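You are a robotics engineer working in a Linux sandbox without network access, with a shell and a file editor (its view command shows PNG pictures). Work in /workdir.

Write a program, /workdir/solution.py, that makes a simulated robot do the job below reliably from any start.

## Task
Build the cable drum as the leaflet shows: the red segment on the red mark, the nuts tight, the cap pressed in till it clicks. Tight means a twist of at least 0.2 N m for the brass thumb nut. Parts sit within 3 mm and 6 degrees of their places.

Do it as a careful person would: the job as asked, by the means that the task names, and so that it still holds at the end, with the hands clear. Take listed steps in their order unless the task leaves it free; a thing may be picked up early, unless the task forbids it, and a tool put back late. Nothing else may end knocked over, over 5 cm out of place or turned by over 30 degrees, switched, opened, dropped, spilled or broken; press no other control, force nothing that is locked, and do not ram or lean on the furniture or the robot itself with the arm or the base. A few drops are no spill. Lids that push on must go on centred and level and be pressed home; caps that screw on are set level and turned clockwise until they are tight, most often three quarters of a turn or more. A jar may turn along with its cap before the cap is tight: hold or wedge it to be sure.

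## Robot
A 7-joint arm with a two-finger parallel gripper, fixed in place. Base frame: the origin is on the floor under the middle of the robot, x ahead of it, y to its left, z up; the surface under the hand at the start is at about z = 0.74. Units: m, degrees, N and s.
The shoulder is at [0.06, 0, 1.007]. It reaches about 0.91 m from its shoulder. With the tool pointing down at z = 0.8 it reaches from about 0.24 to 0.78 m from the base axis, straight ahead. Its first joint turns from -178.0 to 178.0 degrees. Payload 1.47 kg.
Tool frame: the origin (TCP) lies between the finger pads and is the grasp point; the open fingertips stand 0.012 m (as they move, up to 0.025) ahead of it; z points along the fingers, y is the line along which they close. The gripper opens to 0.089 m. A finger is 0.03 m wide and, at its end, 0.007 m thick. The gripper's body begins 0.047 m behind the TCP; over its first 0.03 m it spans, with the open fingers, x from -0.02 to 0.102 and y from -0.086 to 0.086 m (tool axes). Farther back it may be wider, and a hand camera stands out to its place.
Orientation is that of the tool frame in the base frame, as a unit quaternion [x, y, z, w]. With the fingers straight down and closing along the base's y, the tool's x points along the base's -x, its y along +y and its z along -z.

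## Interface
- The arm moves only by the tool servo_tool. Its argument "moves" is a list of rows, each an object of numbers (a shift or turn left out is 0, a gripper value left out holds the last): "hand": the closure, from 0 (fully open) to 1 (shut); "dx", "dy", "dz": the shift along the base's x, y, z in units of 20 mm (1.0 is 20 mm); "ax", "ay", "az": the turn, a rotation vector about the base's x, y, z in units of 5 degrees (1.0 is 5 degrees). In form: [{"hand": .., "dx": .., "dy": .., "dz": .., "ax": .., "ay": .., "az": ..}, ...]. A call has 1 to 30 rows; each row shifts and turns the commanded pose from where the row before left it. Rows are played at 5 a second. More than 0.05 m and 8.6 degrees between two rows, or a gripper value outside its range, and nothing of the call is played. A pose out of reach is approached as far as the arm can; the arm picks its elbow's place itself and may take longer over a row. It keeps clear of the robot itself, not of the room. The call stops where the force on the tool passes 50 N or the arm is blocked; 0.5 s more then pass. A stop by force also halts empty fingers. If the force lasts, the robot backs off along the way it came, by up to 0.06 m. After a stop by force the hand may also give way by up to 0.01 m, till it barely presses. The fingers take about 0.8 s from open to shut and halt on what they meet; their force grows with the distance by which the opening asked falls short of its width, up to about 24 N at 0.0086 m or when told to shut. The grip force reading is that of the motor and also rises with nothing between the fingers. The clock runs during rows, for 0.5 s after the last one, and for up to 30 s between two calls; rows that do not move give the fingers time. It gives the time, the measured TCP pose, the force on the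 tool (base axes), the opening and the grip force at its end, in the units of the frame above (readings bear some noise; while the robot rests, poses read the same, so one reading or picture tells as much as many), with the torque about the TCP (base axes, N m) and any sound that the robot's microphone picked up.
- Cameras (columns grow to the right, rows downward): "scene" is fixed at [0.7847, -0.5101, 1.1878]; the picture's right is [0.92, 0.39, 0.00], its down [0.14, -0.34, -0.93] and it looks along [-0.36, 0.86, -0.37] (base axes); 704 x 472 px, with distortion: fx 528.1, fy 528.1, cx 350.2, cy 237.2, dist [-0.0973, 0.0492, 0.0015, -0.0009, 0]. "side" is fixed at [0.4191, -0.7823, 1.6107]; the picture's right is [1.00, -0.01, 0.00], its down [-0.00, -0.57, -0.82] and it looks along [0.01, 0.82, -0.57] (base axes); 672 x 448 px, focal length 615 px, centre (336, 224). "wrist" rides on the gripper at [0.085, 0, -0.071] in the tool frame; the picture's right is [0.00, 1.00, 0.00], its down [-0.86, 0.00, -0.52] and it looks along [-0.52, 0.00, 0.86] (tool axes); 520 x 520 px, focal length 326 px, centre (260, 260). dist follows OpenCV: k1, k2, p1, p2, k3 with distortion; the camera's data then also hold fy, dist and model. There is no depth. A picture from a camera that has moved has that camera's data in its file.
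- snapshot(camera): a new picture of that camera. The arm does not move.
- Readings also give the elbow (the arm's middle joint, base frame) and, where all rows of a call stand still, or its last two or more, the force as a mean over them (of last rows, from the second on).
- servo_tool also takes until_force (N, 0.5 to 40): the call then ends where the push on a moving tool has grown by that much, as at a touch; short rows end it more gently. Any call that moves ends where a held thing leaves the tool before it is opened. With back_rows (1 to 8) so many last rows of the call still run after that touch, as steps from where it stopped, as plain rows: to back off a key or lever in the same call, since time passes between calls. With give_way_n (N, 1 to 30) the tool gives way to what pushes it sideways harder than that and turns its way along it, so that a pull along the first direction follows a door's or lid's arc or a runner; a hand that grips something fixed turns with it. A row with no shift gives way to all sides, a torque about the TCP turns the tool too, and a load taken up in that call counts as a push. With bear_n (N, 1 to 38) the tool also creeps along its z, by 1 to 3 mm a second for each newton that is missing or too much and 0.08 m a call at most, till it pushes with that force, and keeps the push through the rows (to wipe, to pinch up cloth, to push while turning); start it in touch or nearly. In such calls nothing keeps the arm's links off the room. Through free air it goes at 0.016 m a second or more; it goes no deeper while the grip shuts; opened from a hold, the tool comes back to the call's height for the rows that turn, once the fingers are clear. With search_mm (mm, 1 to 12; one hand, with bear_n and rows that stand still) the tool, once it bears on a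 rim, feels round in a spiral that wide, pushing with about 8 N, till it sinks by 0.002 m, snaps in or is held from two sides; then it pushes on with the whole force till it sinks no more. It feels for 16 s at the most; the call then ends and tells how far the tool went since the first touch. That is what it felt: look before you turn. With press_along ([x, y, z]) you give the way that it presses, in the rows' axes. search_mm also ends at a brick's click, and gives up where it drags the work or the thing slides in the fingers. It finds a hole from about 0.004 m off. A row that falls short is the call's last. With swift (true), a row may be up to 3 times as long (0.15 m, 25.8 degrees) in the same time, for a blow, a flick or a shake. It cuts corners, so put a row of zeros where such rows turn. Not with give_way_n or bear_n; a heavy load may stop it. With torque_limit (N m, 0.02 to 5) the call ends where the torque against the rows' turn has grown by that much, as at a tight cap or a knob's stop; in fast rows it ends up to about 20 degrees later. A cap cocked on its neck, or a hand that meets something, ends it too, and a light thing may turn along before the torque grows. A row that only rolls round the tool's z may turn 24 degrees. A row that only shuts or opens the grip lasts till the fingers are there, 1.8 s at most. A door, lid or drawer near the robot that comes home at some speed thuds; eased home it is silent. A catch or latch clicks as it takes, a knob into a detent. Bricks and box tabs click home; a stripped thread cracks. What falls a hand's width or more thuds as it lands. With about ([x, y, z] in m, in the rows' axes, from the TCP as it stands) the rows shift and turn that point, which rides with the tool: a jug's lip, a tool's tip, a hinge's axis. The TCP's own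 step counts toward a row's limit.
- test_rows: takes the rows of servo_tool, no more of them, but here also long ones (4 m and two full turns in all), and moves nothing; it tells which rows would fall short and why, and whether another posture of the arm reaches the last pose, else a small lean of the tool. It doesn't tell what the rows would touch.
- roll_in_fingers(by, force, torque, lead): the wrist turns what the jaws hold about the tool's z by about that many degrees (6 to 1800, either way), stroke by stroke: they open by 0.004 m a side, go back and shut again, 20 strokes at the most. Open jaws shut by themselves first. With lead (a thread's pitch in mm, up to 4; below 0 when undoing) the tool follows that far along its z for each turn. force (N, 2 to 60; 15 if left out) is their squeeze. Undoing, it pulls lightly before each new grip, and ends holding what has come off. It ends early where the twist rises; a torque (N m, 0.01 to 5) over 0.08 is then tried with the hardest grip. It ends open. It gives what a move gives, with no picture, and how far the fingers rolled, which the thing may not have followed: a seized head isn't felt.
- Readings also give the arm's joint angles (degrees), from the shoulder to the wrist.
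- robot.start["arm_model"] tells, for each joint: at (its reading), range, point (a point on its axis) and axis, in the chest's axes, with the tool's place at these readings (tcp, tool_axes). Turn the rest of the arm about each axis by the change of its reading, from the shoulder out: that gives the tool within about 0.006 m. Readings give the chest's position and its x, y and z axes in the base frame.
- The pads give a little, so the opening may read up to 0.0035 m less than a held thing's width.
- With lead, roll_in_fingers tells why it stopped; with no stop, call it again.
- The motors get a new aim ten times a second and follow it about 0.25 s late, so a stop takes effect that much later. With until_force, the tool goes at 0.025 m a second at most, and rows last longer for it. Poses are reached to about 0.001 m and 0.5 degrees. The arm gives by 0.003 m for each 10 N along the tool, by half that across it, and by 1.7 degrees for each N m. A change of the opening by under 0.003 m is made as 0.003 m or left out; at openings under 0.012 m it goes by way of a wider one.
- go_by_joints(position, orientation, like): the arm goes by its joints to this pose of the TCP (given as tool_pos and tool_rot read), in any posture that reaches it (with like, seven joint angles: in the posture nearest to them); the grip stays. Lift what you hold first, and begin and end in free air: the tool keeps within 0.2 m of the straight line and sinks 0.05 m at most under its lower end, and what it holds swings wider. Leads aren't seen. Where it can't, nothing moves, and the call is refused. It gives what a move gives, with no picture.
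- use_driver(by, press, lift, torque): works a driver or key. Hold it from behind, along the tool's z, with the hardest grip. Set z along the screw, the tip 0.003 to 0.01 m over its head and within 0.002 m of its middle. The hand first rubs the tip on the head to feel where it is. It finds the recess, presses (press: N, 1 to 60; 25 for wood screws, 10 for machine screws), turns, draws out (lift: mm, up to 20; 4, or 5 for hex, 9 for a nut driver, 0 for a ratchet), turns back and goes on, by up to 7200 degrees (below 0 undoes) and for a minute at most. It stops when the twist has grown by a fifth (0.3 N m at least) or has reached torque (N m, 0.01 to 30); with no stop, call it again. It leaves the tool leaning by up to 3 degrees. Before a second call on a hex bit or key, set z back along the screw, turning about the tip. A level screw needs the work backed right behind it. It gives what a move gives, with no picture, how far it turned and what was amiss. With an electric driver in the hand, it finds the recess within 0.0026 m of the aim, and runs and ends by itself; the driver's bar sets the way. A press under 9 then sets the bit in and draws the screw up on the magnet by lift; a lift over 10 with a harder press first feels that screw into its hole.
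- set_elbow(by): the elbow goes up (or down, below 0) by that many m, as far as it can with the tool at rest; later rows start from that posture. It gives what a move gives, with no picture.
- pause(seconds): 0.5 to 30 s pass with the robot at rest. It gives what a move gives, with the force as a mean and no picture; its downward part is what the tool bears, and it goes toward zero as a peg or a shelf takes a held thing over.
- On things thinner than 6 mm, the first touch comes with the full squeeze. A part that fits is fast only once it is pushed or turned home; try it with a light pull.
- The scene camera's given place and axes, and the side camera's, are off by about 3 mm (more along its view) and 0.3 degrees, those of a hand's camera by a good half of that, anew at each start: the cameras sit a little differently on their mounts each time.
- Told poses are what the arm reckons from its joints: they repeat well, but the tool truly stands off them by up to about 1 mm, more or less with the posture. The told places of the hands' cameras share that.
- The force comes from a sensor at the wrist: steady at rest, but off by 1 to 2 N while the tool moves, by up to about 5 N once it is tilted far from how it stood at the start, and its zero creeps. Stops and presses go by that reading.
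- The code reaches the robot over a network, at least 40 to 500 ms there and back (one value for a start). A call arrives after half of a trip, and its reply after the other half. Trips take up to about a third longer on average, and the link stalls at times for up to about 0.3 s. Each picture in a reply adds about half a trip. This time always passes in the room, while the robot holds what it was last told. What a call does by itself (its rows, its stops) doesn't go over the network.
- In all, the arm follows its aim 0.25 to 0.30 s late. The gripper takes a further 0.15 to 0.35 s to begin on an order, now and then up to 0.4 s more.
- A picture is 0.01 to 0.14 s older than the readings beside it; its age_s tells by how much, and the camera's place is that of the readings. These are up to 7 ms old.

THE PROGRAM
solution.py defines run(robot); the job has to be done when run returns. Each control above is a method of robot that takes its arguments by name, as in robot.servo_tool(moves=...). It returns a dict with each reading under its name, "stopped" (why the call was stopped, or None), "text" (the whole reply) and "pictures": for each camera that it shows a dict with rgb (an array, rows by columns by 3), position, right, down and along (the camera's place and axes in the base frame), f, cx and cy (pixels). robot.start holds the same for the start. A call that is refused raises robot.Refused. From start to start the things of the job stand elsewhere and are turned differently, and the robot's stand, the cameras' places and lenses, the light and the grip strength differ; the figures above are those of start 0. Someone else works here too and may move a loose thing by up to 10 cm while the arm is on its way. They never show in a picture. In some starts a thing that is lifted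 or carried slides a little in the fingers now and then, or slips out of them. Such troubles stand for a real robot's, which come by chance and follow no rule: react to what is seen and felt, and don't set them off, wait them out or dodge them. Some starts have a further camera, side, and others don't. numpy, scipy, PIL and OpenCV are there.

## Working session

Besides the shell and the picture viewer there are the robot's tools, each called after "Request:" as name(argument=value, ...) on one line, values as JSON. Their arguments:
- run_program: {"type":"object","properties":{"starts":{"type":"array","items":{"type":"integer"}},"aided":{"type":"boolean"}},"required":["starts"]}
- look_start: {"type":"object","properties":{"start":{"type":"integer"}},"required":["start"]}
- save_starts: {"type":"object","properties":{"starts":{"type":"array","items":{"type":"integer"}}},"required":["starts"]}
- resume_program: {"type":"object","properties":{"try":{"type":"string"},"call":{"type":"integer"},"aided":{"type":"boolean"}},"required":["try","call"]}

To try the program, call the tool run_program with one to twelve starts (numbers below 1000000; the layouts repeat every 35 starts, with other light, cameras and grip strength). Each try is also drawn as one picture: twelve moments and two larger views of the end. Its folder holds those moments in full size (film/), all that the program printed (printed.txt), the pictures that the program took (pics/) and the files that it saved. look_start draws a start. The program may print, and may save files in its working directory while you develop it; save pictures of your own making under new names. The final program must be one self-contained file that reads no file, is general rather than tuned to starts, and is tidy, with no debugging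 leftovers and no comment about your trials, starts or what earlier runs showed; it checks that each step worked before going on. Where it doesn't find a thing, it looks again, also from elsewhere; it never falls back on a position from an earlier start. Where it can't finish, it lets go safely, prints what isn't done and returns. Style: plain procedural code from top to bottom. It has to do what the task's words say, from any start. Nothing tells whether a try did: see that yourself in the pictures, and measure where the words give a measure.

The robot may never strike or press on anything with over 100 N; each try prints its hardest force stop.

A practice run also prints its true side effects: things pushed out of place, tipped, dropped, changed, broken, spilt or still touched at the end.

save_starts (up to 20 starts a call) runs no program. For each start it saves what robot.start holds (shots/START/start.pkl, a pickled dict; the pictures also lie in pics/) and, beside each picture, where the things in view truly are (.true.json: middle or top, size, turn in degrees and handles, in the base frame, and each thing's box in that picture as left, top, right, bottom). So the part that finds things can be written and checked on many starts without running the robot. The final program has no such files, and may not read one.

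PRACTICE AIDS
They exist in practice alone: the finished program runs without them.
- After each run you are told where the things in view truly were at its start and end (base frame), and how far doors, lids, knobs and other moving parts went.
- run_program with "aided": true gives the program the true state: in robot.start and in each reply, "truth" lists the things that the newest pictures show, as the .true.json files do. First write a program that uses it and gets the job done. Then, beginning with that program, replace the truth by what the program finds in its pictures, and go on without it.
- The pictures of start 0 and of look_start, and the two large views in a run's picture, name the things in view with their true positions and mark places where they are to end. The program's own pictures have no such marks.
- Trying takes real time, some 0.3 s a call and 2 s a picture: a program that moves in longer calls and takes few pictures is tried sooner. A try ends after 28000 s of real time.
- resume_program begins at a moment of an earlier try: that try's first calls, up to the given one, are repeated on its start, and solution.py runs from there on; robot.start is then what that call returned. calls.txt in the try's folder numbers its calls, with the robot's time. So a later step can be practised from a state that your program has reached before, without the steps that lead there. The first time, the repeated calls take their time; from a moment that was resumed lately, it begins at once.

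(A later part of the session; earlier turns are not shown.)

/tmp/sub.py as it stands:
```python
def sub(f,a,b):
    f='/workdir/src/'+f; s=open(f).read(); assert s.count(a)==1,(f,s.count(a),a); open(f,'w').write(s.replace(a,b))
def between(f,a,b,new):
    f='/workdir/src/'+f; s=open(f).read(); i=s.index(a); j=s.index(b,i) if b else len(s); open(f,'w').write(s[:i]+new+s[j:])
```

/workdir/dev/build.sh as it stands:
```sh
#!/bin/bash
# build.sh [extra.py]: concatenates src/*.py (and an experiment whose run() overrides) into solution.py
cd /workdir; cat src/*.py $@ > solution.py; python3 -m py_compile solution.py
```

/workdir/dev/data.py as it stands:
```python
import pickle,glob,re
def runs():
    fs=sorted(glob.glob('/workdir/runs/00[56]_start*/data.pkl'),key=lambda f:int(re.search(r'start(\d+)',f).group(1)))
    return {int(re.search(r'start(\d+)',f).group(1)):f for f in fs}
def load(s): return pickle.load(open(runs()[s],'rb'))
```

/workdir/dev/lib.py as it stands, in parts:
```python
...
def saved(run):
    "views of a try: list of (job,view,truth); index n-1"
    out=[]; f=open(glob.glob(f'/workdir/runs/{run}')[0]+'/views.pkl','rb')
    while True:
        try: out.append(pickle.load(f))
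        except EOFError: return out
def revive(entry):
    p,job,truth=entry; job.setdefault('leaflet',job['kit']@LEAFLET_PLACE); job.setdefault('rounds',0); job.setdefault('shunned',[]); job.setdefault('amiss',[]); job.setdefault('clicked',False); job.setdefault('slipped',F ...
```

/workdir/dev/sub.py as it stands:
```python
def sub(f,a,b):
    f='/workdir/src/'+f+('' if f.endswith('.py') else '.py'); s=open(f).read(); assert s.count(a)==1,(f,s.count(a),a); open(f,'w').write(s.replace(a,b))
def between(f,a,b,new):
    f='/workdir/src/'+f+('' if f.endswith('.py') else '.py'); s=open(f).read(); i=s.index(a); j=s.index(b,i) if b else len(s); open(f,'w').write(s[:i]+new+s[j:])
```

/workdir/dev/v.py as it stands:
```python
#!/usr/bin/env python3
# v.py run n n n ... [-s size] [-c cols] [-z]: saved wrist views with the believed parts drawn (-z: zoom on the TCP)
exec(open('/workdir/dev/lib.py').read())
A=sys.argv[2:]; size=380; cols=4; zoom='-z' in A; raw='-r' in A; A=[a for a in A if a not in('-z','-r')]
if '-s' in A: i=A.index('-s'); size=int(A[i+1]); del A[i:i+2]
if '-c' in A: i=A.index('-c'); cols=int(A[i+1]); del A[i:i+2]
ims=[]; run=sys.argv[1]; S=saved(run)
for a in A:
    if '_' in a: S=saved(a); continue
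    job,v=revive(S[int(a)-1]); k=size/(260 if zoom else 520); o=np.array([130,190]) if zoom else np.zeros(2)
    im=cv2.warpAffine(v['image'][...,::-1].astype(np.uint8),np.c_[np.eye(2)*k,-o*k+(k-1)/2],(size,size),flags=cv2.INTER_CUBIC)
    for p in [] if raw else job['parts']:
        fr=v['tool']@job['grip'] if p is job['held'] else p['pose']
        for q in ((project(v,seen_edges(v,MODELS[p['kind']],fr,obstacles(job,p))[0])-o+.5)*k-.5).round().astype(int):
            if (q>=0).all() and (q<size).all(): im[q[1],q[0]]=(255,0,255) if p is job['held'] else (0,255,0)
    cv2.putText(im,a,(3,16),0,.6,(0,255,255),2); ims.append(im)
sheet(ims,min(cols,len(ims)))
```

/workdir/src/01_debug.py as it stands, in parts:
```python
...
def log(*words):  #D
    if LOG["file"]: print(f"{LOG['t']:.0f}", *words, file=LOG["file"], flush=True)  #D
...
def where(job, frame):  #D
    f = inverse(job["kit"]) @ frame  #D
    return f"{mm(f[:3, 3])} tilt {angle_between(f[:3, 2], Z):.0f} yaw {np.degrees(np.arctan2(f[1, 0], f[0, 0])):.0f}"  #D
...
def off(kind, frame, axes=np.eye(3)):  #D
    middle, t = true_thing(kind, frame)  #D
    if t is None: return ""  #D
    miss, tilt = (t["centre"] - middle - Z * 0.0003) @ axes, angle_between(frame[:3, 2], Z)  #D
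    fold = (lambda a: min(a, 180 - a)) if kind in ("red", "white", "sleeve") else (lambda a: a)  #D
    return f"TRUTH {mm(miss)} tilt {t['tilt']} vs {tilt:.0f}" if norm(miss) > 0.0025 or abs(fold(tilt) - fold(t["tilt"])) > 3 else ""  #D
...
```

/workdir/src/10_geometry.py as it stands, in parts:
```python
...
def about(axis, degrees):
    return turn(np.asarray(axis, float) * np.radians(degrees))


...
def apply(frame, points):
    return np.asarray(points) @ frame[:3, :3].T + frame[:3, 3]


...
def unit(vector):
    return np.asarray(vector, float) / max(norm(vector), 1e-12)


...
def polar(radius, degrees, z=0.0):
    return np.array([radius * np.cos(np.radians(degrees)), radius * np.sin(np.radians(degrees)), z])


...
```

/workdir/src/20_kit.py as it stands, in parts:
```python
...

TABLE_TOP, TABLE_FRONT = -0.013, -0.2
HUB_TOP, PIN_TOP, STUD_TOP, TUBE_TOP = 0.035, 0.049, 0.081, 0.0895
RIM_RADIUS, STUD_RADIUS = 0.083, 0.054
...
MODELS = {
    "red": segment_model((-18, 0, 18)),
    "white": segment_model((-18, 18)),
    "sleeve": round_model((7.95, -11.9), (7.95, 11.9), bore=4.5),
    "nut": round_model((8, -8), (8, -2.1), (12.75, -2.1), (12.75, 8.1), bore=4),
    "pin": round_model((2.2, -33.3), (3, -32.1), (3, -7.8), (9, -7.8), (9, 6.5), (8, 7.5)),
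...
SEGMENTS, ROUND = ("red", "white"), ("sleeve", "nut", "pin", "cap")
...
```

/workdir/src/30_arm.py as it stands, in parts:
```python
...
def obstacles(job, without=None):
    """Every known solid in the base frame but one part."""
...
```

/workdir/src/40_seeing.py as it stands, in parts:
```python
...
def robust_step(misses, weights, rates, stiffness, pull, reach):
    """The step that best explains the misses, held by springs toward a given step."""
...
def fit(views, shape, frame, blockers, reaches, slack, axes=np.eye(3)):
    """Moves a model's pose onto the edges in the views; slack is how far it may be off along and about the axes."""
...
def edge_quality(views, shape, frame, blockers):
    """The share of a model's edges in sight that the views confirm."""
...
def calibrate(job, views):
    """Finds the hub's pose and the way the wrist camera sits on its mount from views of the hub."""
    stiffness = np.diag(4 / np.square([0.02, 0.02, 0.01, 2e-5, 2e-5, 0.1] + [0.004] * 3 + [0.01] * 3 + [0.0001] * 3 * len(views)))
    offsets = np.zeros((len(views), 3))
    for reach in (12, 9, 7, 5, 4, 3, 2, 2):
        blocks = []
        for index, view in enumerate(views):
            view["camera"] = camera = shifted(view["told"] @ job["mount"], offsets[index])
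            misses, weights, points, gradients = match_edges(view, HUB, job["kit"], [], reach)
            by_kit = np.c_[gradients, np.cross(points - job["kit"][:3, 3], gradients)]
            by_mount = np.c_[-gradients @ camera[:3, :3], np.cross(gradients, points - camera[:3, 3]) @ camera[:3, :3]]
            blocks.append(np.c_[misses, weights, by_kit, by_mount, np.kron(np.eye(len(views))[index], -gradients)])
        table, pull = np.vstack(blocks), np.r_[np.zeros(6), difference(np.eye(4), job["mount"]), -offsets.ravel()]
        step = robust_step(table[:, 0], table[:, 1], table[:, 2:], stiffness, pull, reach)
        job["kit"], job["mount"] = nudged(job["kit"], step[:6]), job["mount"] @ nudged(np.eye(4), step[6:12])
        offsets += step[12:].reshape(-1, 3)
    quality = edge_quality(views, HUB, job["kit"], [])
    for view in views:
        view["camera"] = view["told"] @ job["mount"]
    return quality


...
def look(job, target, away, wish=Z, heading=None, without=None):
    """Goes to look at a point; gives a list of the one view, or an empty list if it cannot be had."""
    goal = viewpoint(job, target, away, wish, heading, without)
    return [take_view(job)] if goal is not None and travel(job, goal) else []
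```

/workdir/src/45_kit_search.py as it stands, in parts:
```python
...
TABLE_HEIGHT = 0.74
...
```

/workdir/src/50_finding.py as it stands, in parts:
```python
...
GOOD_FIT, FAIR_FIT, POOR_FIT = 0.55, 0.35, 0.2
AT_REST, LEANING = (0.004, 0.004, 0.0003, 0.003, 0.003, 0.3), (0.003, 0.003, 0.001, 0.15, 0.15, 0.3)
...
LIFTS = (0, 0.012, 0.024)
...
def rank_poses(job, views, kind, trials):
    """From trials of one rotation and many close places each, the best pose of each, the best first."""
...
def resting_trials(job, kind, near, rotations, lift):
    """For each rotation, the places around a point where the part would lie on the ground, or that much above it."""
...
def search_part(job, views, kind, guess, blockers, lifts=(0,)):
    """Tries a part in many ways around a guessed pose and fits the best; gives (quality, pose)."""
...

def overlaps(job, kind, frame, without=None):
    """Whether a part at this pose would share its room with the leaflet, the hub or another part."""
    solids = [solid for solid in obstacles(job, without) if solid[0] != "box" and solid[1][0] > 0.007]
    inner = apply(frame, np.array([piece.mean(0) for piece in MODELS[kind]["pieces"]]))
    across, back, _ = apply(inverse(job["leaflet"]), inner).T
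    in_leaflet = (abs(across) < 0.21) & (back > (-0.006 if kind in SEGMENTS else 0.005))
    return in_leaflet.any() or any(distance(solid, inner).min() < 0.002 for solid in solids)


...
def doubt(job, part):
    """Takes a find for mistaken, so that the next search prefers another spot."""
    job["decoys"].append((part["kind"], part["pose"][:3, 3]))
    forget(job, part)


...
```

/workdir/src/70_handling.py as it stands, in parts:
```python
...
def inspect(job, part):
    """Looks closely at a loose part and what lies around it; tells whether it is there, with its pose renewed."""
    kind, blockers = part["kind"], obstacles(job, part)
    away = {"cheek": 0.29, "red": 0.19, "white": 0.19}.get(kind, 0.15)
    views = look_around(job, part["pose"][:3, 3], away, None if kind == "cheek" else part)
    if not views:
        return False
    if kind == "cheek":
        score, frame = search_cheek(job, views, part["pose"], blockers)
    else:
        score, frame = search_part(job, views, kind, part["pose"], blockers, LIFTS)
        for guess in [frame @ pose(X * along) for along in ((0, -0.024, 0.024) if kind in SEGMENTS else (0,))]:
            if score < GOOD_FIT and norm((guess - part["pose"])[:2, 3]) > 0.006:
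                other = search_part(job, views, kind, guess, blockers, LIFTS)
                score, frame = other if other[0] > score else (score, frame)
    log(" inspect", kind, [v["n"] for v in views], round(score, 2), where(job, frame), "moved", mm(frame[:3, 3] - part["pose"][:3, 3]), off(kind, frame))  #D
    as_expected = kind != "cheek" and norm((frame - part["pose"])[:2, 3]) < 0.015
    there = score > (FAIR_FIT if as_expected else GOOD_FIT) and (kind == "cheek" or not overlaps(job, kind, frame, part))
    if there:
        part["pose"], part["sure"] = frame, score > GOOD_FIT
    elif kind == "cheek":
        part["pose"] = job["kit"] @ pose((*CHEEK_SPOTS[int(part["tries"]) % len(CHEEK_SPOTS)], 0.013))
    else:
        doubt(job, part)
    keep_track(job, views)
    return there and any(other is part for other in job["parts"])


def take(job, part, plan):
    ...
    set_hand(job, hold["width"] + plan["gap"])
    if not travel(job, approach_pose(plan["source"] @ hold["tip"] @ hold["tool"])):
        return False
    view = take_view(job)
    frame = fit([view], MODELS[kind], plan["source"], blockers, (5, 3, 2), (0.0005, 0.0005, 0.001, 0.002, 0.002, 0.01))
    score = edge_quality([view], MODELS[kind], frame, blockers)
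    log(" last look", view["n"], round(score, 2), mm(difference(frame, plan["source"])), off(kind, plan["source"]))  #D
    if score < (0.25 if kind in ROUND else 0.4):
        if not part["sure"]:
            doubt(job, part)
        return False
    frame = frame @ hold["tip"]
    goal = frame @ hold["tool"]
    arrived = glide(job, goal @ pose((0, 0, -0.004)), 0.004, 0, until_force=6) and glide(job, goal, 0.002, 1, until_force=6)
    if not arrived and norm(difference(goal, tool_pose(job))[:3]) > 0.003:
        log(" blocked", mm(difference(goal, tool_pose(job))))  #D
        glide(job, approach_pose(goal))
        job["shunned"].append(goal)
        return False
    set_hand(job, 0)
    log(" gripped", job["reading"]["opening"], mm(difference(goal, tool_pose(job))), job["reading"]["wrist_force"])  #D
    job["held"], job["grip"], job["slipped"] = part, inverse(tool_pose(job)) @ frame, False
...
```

```bash
cd /workdir && cat > /tmp/t.py <<'E'
exec(open('/workdir/dev/lib.py').read())
S=saved('028_start106')
for n in (54,59,63):
    job,v=revive(S[n-1])
    print(n)
    for t in v['truth']:
        if 'segment' in t['name']: print('  ',{k:x for k,x in t.items() if k not in('box',)})
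E
python3 /tmp/t.py; for d in runs/02[2348]_*; do echo -n "$(basename $d) "; grep " kit " $d/log.txt | head -1; done | cut -c1-120; cat src/45_kit_search.py; python3 dev/v.py 028_start106 54 59 63 -s 520 -r
```

```text
54
   {'name': 'red rim segment', 'centre': [0.522, 0.332, 0.799], 'size': [0.092, 0.031, 0.024], 'yaw': -45.0, 'tilt': 0, 'foot_top_z': [0.787, 0.811]}
   {'name': 'white rim segment', 'centre': [0.558, 0.463, 0.799], 'size': [0.092, 0.031, 0.024], 'yaw': -166.0, 'tilt': 0, 'foot_top_z': [0.787, 0.811]}
   {'name': 'white rim segment', 'centre': [0.633, 0.442, 0.799], 'size': [0.092, 0.031, 0.024], 'yaw': 135.0, 'tilt': 0, 'foot_top_z': [0.787, 0.811]}
   {'name': 'white rim segment', 'centre': [0.237, 0.638, 0.759], 'size': [0.092, 0.031, 0.024], 'yaw': -62.0, 'tilt': 9, 'foot_top_z': [0.739, 0.779]}
   {'name': 'white rim segment', 'centre': [0.654, 0.367, 0.799], 'size': [0.092, 0.031, 0.024], 'yaw': 75.0, 'tilt': 0, 'foot_top_z': [0.787, 0.811]}
   {'name': 'white rim segment', 'centre': [0.598, 0.311, 0.799], 'size': [0.092, 0.031, 0.024], 'yaw': 15.0, 'tilt': 0, 'foot_top_z': [0.787, 0.811]}
59
   {'name': 'red rim segment', 'centre': [0.522, 0.332, 0.799], 'size': [0.092, 0.031, 0.024], 'yaw': -45.0, 'tilt': 0, 'foot_top_z': [0.787, 0.811]}
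   {'name': 'white rim segment', 'centre': [0.558, 0.463, 0.799], 'size': [0.092, 0.031, 0.024], 'yaw': -166.0, 'tilt': 0, 'foot_top_z': [0.787, 0.811]}
   {'name': 'white rim segment', 'centre': [0.633, 0.442, 0.799], 'size': [0.092, 0.031, 0.024], 'yaw': 135.0, 'tilt': 0, 'foot_top_z': [0.787, 0.811]}
   {'name': 'white rim segment', 'centre': [0.196, 0.611, 0.752], 'size': [0.092, 0.031, 0.024], 'yaw': -68.0, 'tilt': 180, 'foot_top_z': [0.74, 0.764]}
   {'name': 'white rim segment', 'centre': [0.654, 0.367, 0.799], 'size': [0.092, 0.031, 0.024], 'yaw': 75.0, 'tilt': 0, 'foot_top_z': [0.787, 0.811]}
   {'name': 'white rim segment', 'centre': [0.598, 0.311, 0.799], 'size': [0.092, 0.031, 0.024], 'yaw': 15.0, 'tilt': 0, 'foot_top_z': [0.787, 0.811]}
63
   {'name': 'red rim segment', 'centre': [0.522, 0.332, 0.799], 'size': [0.092, 0.031, 0.024], 'yaw': -45.0, 'tilt': 0, 'foot_top_z': [0.787, 0.811]}
   {'name': 'white rim segment', 'centre': [0.558, 0.463, 0.799], 'size': [0.092, 0.031, 0.024], 'yaw': -166.0, 'tilt': 0, 'foot_top_z': [0.787, 0.811]}
   {'name': 'white rim segment', 'centre': [0.633, 0.442, 0.799], 'size': [0.092, 0.031, 0.024], 'yaw': 135.0, 'tilt': 0, 'foot_top_z': [0.787, 0.811]}
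   {'name': 'white rim segment', 'centre': [0.502, 0.407, 0.799], 'size': [0.092, 0.031, 0.024], 'yaw': 75.0, 'tilt': 180, 'foot_top_z': [0.787, 0.811]}
   {'name': 'white rim segment', 'centre': [0.654, 0.367, 0.799], 'size': [0.092, 0.031, 0.024], 'yaw': 75.0, 'tilt': 0, 'foot_top_z': [0.787, 0.811]}
   {'name': 'white rim segment', 'centre': [0.598, 0.311, 0.799], 'size': [0.092, 0.031, 0.024], 'yaw': 15.0, 'tilt': 0, 'foot_top_z': [0.787, 0.811]}
022_start42 20 kit 0.78 [542.54 421.64 751.99] [-1.2 1.6 0.6 | 0.1 -0.1 0.0]
022_start43 21 kit 0.77 [506.3  386.77 753.38] [-0.7 0.3 0.9 | 0.1 -0.1 0.1]
022_start49 19 kit 0.75 [400.84 351.37 752.04] [-2.2 -1.8 1.6 | -0.1 -0.0 -0.1]
022_start61 20 kit 0.75 [541.82 210.24 752.14] [-1.6 -0.6 1.4 | 0.1 0.2 -0.3]
022_start63 20 kit 0.77 [400.72 351.61 752.26] [-2.6 0.4 2.5 | -0.0 0.0 -0.1]
022_start64 22 kit 0.77 [542.37 351.18 752.65] [-2.0 0.8 -2.5 | -0.2 -0.2 0.2]
022_start65 21 kit 0.75 [401.5  351.39 752.34] [-2.2 -1.6 2.7 | -0.2 0.4 -0.1]
022_start66 24 kit 0.76 [506.78 245.34 752.56] [-1.5 -0.1 -0.5 | 0.1 -0.3 0.2]
022_start69 19 kit 0.78 [506.75 316.03 752.93] [-1.2 0.3 3.5 | 0.2 -0.2 0.1]
023_start71 21 kit 0.77 [577.24 386.71 752.47] [-2.2 0.9 0.3 | -0.1 0.1 -0.3]
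023_start72 19 kit 0.76 [436.12 387.26 751.98] [0.9 -3.5 3.1 | -0.1 0.1 -0.0]
023_start74 20 kit 0.76 [542.71 351.15 752.55] [-2.9 -1.9 0.7 | 0.1 -0.1 0.1]
023_start79 19 kit 0.77 [578.32 386.97 752.23] [-0.6 -2.1 1.0 | 0.0 -0.2 0.2]
023_start80 20 kit 0.75 [472.04 279.82 752.43] [0.2 -1.3 3.4 | -0.0 0.1 -0.1]
023_start81 19 kit 0.75 [508.34 245.96 752.7 ] [-0.7 -2.0 0.2 | -0.2 0.0 0.2]
023_start82 19 kit 0.77 [471.81 422.12 752.31] [-1.2 -0.5 -1.1 | 0.0 0.0 0.2]
023_start85 19 kit 0.75 [542.78 422.31 753.93] [-1.5 -1.6 2.7 | 0.1 0.1 0.1]
023_start90 21 kit 0.77 [612.79 351.55 752.61] [-2.3 -0.6 0.5 | -0.0 0.0 -0.1]
023_start91 19 kit 0.76 [613.02 350.36 752.35] [0.1 0.1 1.3 | -0.0 0.0 -0.0]
023_start92 19 kit 0.76 [542.05 209.41 751.99] [-3.0 -0.3 0.1 | -0.0 0.0 0.1]
023_start93 19 kit 0.74 [506.97 386.56 752.65] [-0.2 -0.8 -0.1 | -0.1 0.1 0.0]
024_start100 20 kit 0.75 [400.76 351.2  752.43] [0.9 -2.1 1.2 | -0.0 -0.0 -0.1]
024_start102 20 kit 0.76 [471.56 350.96 751.65] [-0.5 -2.6 -2.7 | -0.0 0.1 -0.1]
024_start103 20 kit 0.77 [577.84 386.8  752.77] [-3.3 -1.0 2.2 | -0.1 -0.1 -0.2]
024_start70 21 kit 0.74 [507.3  316.18 752.55] [-1.0 -2.6 -2.6 | -0.0 -0.1 0.1]
024_start73 20 kit 0.76 [437.08 315.99 752.46] [-1.9 -0.3 2.3 | -0.3 -0.1 0.0]
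024_start76 19 kit 0.73 [543.7  352.45 752.35] [-2.1 -2.4 7.0 | -0.3 0.3 -0.3]
024_start78 20 kit 0.79 [506.31 386.67 752.1 ] [-0.7 0.6 2.6 | 0.0 -0.1 0.1]
024_start83 20 kit 0.76 [612.74 351.66 752.45] [-0.8 0.2 1.5 | 0.2 -0.1 -0.0]
024_start87 24 kit 0.77 [611.67 352.03 752.33] [-1.1 -0.5 0.6 | 0.2 0.0 -0.2]
024_start94 21 kit 0.75 [507.51 387.39 753.52] [-1.6 -0.5 1.8 | -0.0 0.0 0.1]
024_start97 24 kit 0.75 [577.48 244.93 752.45] [0.3 -0.7 -0.7 | 0.0 -0.2 0.2]
024_start98 21 kit 0.75 [400.74 351.   751.9 ] [-2.2 -1.2 3.1 | -0.1 0.2 -0.2]
028_start106 20 kit 0.75 [578.3  386.81 752.99] [1.0 -2.0 -0.6 | -0.0 -0.0 0.1]
028_start119 22 kit 0.77 [400.84 351.09 752.58] [-2.6 -0.2 2.2 | -0.1 0.1 0.2]
028_start122 19 kit 0.76 [614.1  350.3  750.17] [-1.2 -1.7 3.2 | -0.2 -0.1 0.0]
028_start123 20 kit 0.74 [507.59 385.92 751.88] [-0.7 0.0 4.4 | 0.1 -0.1 0.2]
028_start124 19 kit 0.75 [577.92 317.   753.32] [-0.0 0.1 4.8 | -0.1 -0.2 -0.0]
028_start126 21 kit 0.75 [612.77 351.82 752.58] [-1.7 1.4 -0.2 | 0.1 -0.1 -0.1]
028_start128 20 kit 0.75 [507.12 386.67 753.25] [0.3 0.8 -2.6 | -0.2 -0.2 0.3]
028_start131 21 kit 0.76 [542.47 210.25 753.06] [-2.4 0.7 1.2 | 0.1 -0.1 0.1]
028_start133 22 kit 0.76 [401.   351.77 752.49] [1.4 -3.5 0.6 | -0.2 0.1 -0.1]
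028_start135 20 kit 0.73 [400.03 351.44 751.38] [1.2 -0.9 -2.5 | 0.0 0.0 0.1]
028_start137 21 kit 0.75 [471.7  351.22 753.03] [-0.6 1.2 -2.5 | -0.2 -0.0 0.1]
028_start139 21 kit 0.77 [506.91 316.   752.74] [-1.8 -0.7 2.4 | -0.0 0.0 -0.0]


# ---------------------------------------------------------------- finding the dark discs

TABLE_HEIGHT = 0.74
BOARD_CORNERS = [(-0.38, -0.165, 0), (0.38, -0.165, 0), (0.38, 0.105, 0), (-0.38, 0.105, 0), (-0.38, -0.165, 0)]
LAYOUT = model([disc(0.1, 0, HUB_TOP), disc(0.1, 0, 0.013, CHEEK_REST[:2, 3])],
               [rim(0.1, HUB_TOP, step=0.008), rim(0.1, 0.013, CHEEK_REST[:2, 3], step=0.008), line(*BOARD_CORNERS, step=0.015)])


def coarse_maps(view, blur):
    """A view with its blurred edge grain and a map of what is dark grey."""
    brightness = view["image"].mean(2) / view["image"].mean()
    dark = np.exp(-brightness ** 4 - (view["chroma"] ** 2).sum(2) / 0.05)
    return view, cv2.GaussianBlur(view["grain"], (0, 0), blur) * blur, dark


def disc_scores(maps, places, rotation, edges, faces):
    """For each place, how well the views show the edges, and dark grey at the points of the faces."""
    scores = np.zeros(len(places))
    for (view, grain, dark), first in itertools.product(maps, range(0, len(places), 20000)):
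        some = places[first:first + 20000, None]
        agreement = edge_agreement(view, grain, some + edges[:, :3] @ rotation.T, edges[:, 3:] @ rotation.T).mean(1)
        scores[first:first + 20000] += agreement + 0.5 * sample(dark, project(view, some + faces @ rotation.T)).mean(1)
    return scores


def guess_kit(views):
    """The pose at which the board with its two dark discs best suits the views."""
    maps, face = [coarse_maps(view, 2) for view in views], rim(0.07, HUB_TOP, step=0.03)[:, :3]
    grid = np.mgrid[0:0.9:0.008, -0.8:0.8:0.008, 0:1][..., 0].transpose(1, 2, 0) + Z * (TABLE_HEIGHT - TABLE_TOP)
    scores = disc_scores(maps, grid.reshape(-1, 3), np.eye(3), rim(0.1, HUB_TOP, step=0.015), face).reshape(grid.shape[:2])
    peaks = scores == ndimage.maximum_filter(scores, 9)
    places = grid[peaks][np.argsort(-scores[peaks])[:8]]
    places = (places[:, None] + np.mgrid[-1:2, -1:2, 0:1].reshape(3, -1).T * 0.006).reshape(-1, 3)
    faces = np.vstack([face, face + CHEEK_REST[:3, 3] - Z * HUB_TOP])
    table = np.array([disc_scores(maps, places, about(Z, yaw), LAYOUT["edges"], faces) for yaw in range(0, 360, 2)])
    yaw, place = np.unravel_index(table.argmax(), table.shape)
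    return fit(views, LAYOUT, pose(places[place], about(Z, 2 * yaw)), [], (6, 4, 3), (0.01, 0.01, 0.001, 1e-4, 1e-4, 0.1))


def find_leaflet(job, views):
    """Where along the back of the board the leaflet stands."""
    middle, edges = job["kit"] @ LEAFLET_PLACE, LEAFLET["edges"]
    frames = np.array([middle @ pose(shift) for shift in np.mgrid[-0.12:0.12:0.003, -0.005:0.016:0.005, 0:1].reshape(3, -1).T])
    points, tangents = frames[:, None, :3, 3] + edges[:, :3] @ middle[:3, :3].T, edges[:, 3:] @ middle[:3, :3].T
    scores = sum(edge_agreement(view, coarse_maps(view, 1.5)[1], points, tangents).mean(1) for view in views)
    return fit(views, LEAFLET, frames[scores.argmax()], [], (4, 3, 2), (0.003, 0.002, 0.0001, 1e-4, 1e-4, 0.01))


def fit_cheek(job, views, guess, blockers):
    """Fits the cheek from a rough pose, turned to where its red ring shows; gives (quality, pose)."""
    frame = fit(views, MODELS["cheek"], guess, blockers, (14, 10, 7, 5, 3), (0.01, 0.01, 0.005, 0.1, 0.1, 0.001))
    spins = np.array([frame @ pose(rotation=about(Z, spin)) for spin in range(0, 360, 2)])
    rings = np.array([apply(spin, rim(0.011, 0, ANCHOR)[:, :3]) for spin in spins])
    redness = sum(sample(tint(job, view, "red") * (1 - view["glare"]), project(view, rings)).mean(1) for view in views)
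    frame = fit(views, MODELS["cheek"], spins[redness.argmax()], blockers, (6, 4, 3, 2, 2), (0.003, 0.003, 0.003, 0.1, 0.1, 0.1))
    return edge_quality(views, MODELS["cheek"], frame, blockers), frame


def search_cheek(job, views, guess, blockers):
    """Looks for the cheek at a guessed pose, and then all around it, level or leaning; gives (quality, pose)."""
    fits = [fit_cheek(job, views, guess, blockers)]
    if fits[0][0] < 0.65:
        places = np.mgrid[-0.128:0.13:0.008, -0.128:0.13:0.008, 0:0.1:0.01].reshape(3, -1).T + [*guess[:2, 3], job["kit"][2, 3]]
        places = places[distance(placed([disc(0.1, -0.02, RIM_TOP)], job["kit"])[0], places) > 0]
        edges, face = np.vstack([rim(0.1, 0, step=0.02), rim(0.0228, 0.015, step=0.012)]), rim(0.07, 0, step=0.04)[:, :3]
        maps, trials = [coarse_maps(view, 3) for view in views], []
        for rotation in leanings(((0, 1), (8, 6), (16, 12), (24, 16), (33, 20))):
            scores = disc_scores(maps, places, rotation, edges, face)
            trials += [(scores[index], pose(places[index], rotation)) for index in np.argsort(-scores)[:2]]
        fits += [fit_cheek(job, views, frame, blockers) for _, frame in sorted(trials, key=lambda trial: -trial[0])[:12]]
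    return max(fits, key=lambda entry: entry[0])
```

View /workdir/view/a.png

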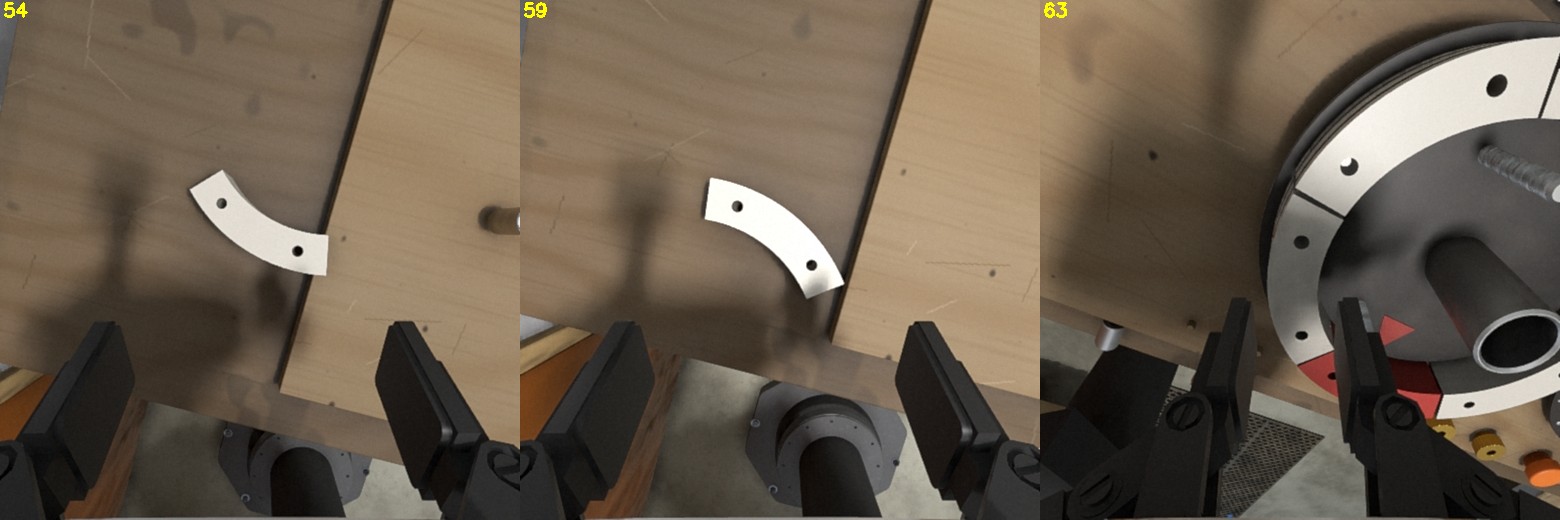

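```bash
cd /workdir && cp -r src src_028 && cat > /tmp/e.py <<'E'
exec(open('/workdir/dev/sub.py').read())
sub('50_finding','''def overlaps(job, kind, frame, without=None):''','''def either_way_up(job, views, kind, guess, blockers):
    """Fits a segment that lies on its side, both rocking on its back and standing on its ends; gives (quality, pose)."""
    along, fits = unit(guess[:3, 0] * [1, 1, 0]), [guess]
    for bulge in (Z, -Z):
        lying = np.c_[along, bulge, np.cross(along, bulge)]
        rotations = [about(Z, yaw) @ lying @ about(Z, rock) for yaw in (-3, 0, 3) for rock in range(-15, 16, 3)]
        fits += rank_poses(job, views, kind, resting_trials(job, kind, guess[:3, 3], rotations, 0))[:3]
    fits = [fit(views, MODELS[kind], frame, blockers, (5, 3, 2, 2), LEANING) for frame in fits]
    return max(((edge_quality(views, MODELS[kind], frame, blockers), frame) for frame in fits), key=lambda entry: entry[0])


def overlaps(job, kind, frame, without=None):''')
sub('70_handling','''                score, frame = other if other[0] > score else (score, frame)
''','''                score, frame = other if other[0] > score else (score, frame)
    if kind in SEGMENTS and abs(frame[2, 2]) < 0.5 and score > FAIR_FIT:
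        for side in (-1, 1):
            views += look(job, frame[:3, 3], away, unit(Z + side * frame[:3, 2]), None, part)
        frame = either_way_up(job, views, kind, frame, blockers)
''')
sub('50_finding','''"""Fits a segment that lies on its side, both rocking on its back and standing on its ends; gives (quality, pose)."""''','''"""The best fit of a segment that lies on its side: rocking on its back, or standing on its ends."""''')
sub('50_finding','''    return max(((edge_quality(views, MODELS[kind], frame, blockers), frame) for frame in fits), key=lambda entry: entry[0])
''','''    return max(fits, key=lambda frame: edge_quality(views, MODELS[kind], frame, blockers))
''')
E
python3 /tmp/e.py; cat > dev/t_rocker.py <<'E'
exec(open('/workdir/dev/lib.py').read())
import re
for d in sorted(glob.glob('/workdir/runs/02[12348]_*')):
    L=[l for l in open(d+'/log.txt') if re.search(r'inspect (white|red).*\] tilt (8\d|9\d) yaw',l)][:2]
    if not L: continue
    S=saved(os.path.basename(d))
    for l in L:
        ns=eval(l[l.index('['):l.index(']')+1]); views=[]
        for n in ns: job,v=revive(S[n-1]); views.append(v)
        at=np.array(re.findall(r'\[([-\d. ]+)\] tilt',l)[0].split(),float)/1e3
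        part=min(job['parts'],key=lambda p:norm(p['pose'][:3,3]-apply(job['kit'],at))); bl=obstacles(job,part); k=part['kind']
        sc,fr=search_part(job,views,k,part['pose'],bl,LIFTS); t=time.time(); g=either_way_up(job,views,k,fr,bl)
        print(d[-12:],ns,round(sc,2),where(job,fr),fr[2,1].round(2),'e%.2f'%edge_quality(views,MODELS[k],fr,bl),'->',where(job,g),g[2,1].round(3),'e%.2f'%edge_quality(views,MODELS[k],g,bl),off(k,g),'%.1fs'%(time.time()-t))
E
python3 dev/t_rocker.py
```

```text
Traceback (most recent call last):
  File "/workdir/dev/t_rocker.py", line 6, in <module>
    S=saved(os.path.basename(d))
  File "<string>", line 36, in saved
FileNotFoundError: [Errno 2] No such file or directory: '/workdir/runs/021_start18/views.pkl'
```

```bash
cd /workdir && ls runs/*/views.pkl | wc -l; df -h /workdir | tail -1; sed -i "s#glob.glob('/workdir/runs/02\[[0-9]*\]_\*')#[os.path.dirname(x) for x in glob.glob('/workdir/runs/02[3-9]_*/views.pkl')]#" dev/t_rocker.py dev/t_calib.py; sed -i 's/Pool(4)/Pool(2)/' dev/t_calib.py; python3 dev/t_rocker.py;  OMP_NUM_THREADS=1 python3 dev/t_calib.py
```

```text
42
/dev/vda        252G  4.0G   78G   5% /
/024_start78 [41, 42] 0.71 [-411.5 -116.0 -1.1] tilt 90 yaw 75 -0.99 e0.77 -> [-411.5 -116.0 -1.2] tilt 90 yaw 75 -0.992 e0.77  0.7s
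028_start123 [50, 51] 0.55 [-314.5 138.2 10.7] tilt 94 yaw 8 0.99 e0.80 -> [-317.4 137.5 -1.1] tilt 90 yaw 8 -0.991 e0.82  0.7s
028_start123 [68, 69] 0.55 [-314.5 138.1 10.5] tilt 93 yaw 8 0.99 e0.77 -> [-317.3 137.3 -1.3] tilt 90 yaw 8 -0.991 e0.82  0.7s
028_start124 [61, 62] 0.37 [-133.4 89.5 12.8] tilt 85 yaw -4 -0.99 e0.41 -> [-123.3 90.7 21.9] tilt 96 yaw -1 0.992 e0.54 TRUTH [1.6 -76.4 28.1] tilt 0 vs 96 0.7s
028_start124 [64, 65] 0.05 [-204.8 -108.9 20.3] tilt 90 yaw -161 1.0 e0.05 -> [-205.1 -110.1 22.1] tilt 91 yaw -158 1.0 e0.06 TRUTH [95.9 22.0 -6.1] tilt 0 vs 91 0.8s
028_start128 [44, 45] 0.17 [-391.3 -119.2 12.2] tilt 90 yaw 90 0.99 e0.39 -> [-391.3 -104.9 10.9] tilt 90 yaw 90 0.989 e0.39 TRUTH [53.9 -48.4 5.1] tilt 0 vs 90 0.7s
028_start135 [52, 53] 0.53 [-274.4 -194.6 -0.8] tilt 91 yaw -8 -0.99 e0.73 -> [-274.4 -194.6 -0.9] tilt 91 yaw -8 -0.991 e0.73  0.7s
028_start135 [57, 58] 0.75 [-295.3 -50.0 13.5] tilt 89 yaw 134 -0.99 e0.76 -> [-295.2 -49.9 13.5] tilt 89 yaw 134 -0.991 e0.76  0.7s
mean
[[ 0.222  0.15  -0.574]
 [ 0.194  0.124 -0.225]
 [ 0.181  0.112 -0.079]]
sd
[[0.608 0.497 0.623]
 [0.603 0.515 0.247]
 [0.601 0.523 0.085]]
/023_start81 [[1.7, 0.6, -0.3], [1.6, 0.6, -0.1], [1.6, 0.6, -0.0]]
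028_start122 [[1.4, -1.0, -2.8], [1.3, -1.2, -1.2], [1.2, -1.2, -0.4]]
028_start135 [[-0.7, 0.1, -1.6], [-0.8, 0.1, -0.5], [-0.8, 0.1, -0.2]]
```

```bash
cd /workdir && cat > /tmp/e.py <<'E'
exec(open('/workdir/dev/sub.py').read())
sub('40_seeing','''    stiffness = np.diag(4 / np.square([0.02, 0.02, 0.01, 2e-5, 2e-5, 0.1] + [0.004] * 3 + [0.01] * 3 + [0.0001] * 3 * len(views)))
''','''    stiffness = np.diag(4 / np.square([0.02, 0.02, 3e-4, 2e-5, 2e-5, 0.1] + [0.004] * 3 + [0.01] * 3 + [1e-4] * 3 * len(views)))
''')
sub('40_seeing','''        step = robust_step(table[:, 0]''','''        pull[2] = TABLE_HEIGHT - TABLE_TOP - job["kit"][2, 3]
        step = robust_step(table[:, 0]''')
sub('45_kit_search','TABLE_HEIGHT = 0.74\n','')
sub('20_kit','TABLE_TOP, TABLE_FRONT = -0.013, -0.2\n','TABLE_HEIGHT, TABLE_TOP, TABLE_FRONT = 0.74, -0.013, -0.2\n')
sub('70_handling','''    if not views:
        return False
    if kind == "cheek":
        score, frame = search_cheek''','''    if part["tries"] >= 2:
        views += look(job, part["pose"][:3, 3], away, unit(Z + polar(0.8, 130 * part["tries"])))
    if not views:
        return False
    if kind == "cheek":
        score, frame = search_cheek''')
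sub('70_handling','''        if not part["sure"]:
            doubt(job, part)
        return False
    frame = frame @ hold["tip"]''','''        if not part["sure"]:
            doubt(job, part)
        elif part["tries"] >= 2:
            job["shunned"].append(frame @ hold["tip"] @ hold["tool"])
        return False
    frame = frame @ hold["tip"]''')
E
python3 /tmp/e.py && dev/build.sh; python3 -c "
print([l+35*k for k in (3,4,5) for l in (8,18,19,30)])"
```

```text
[113, 123, 124, 135, 148, 158, 159, 170, 183, 193, 194, 205]
```

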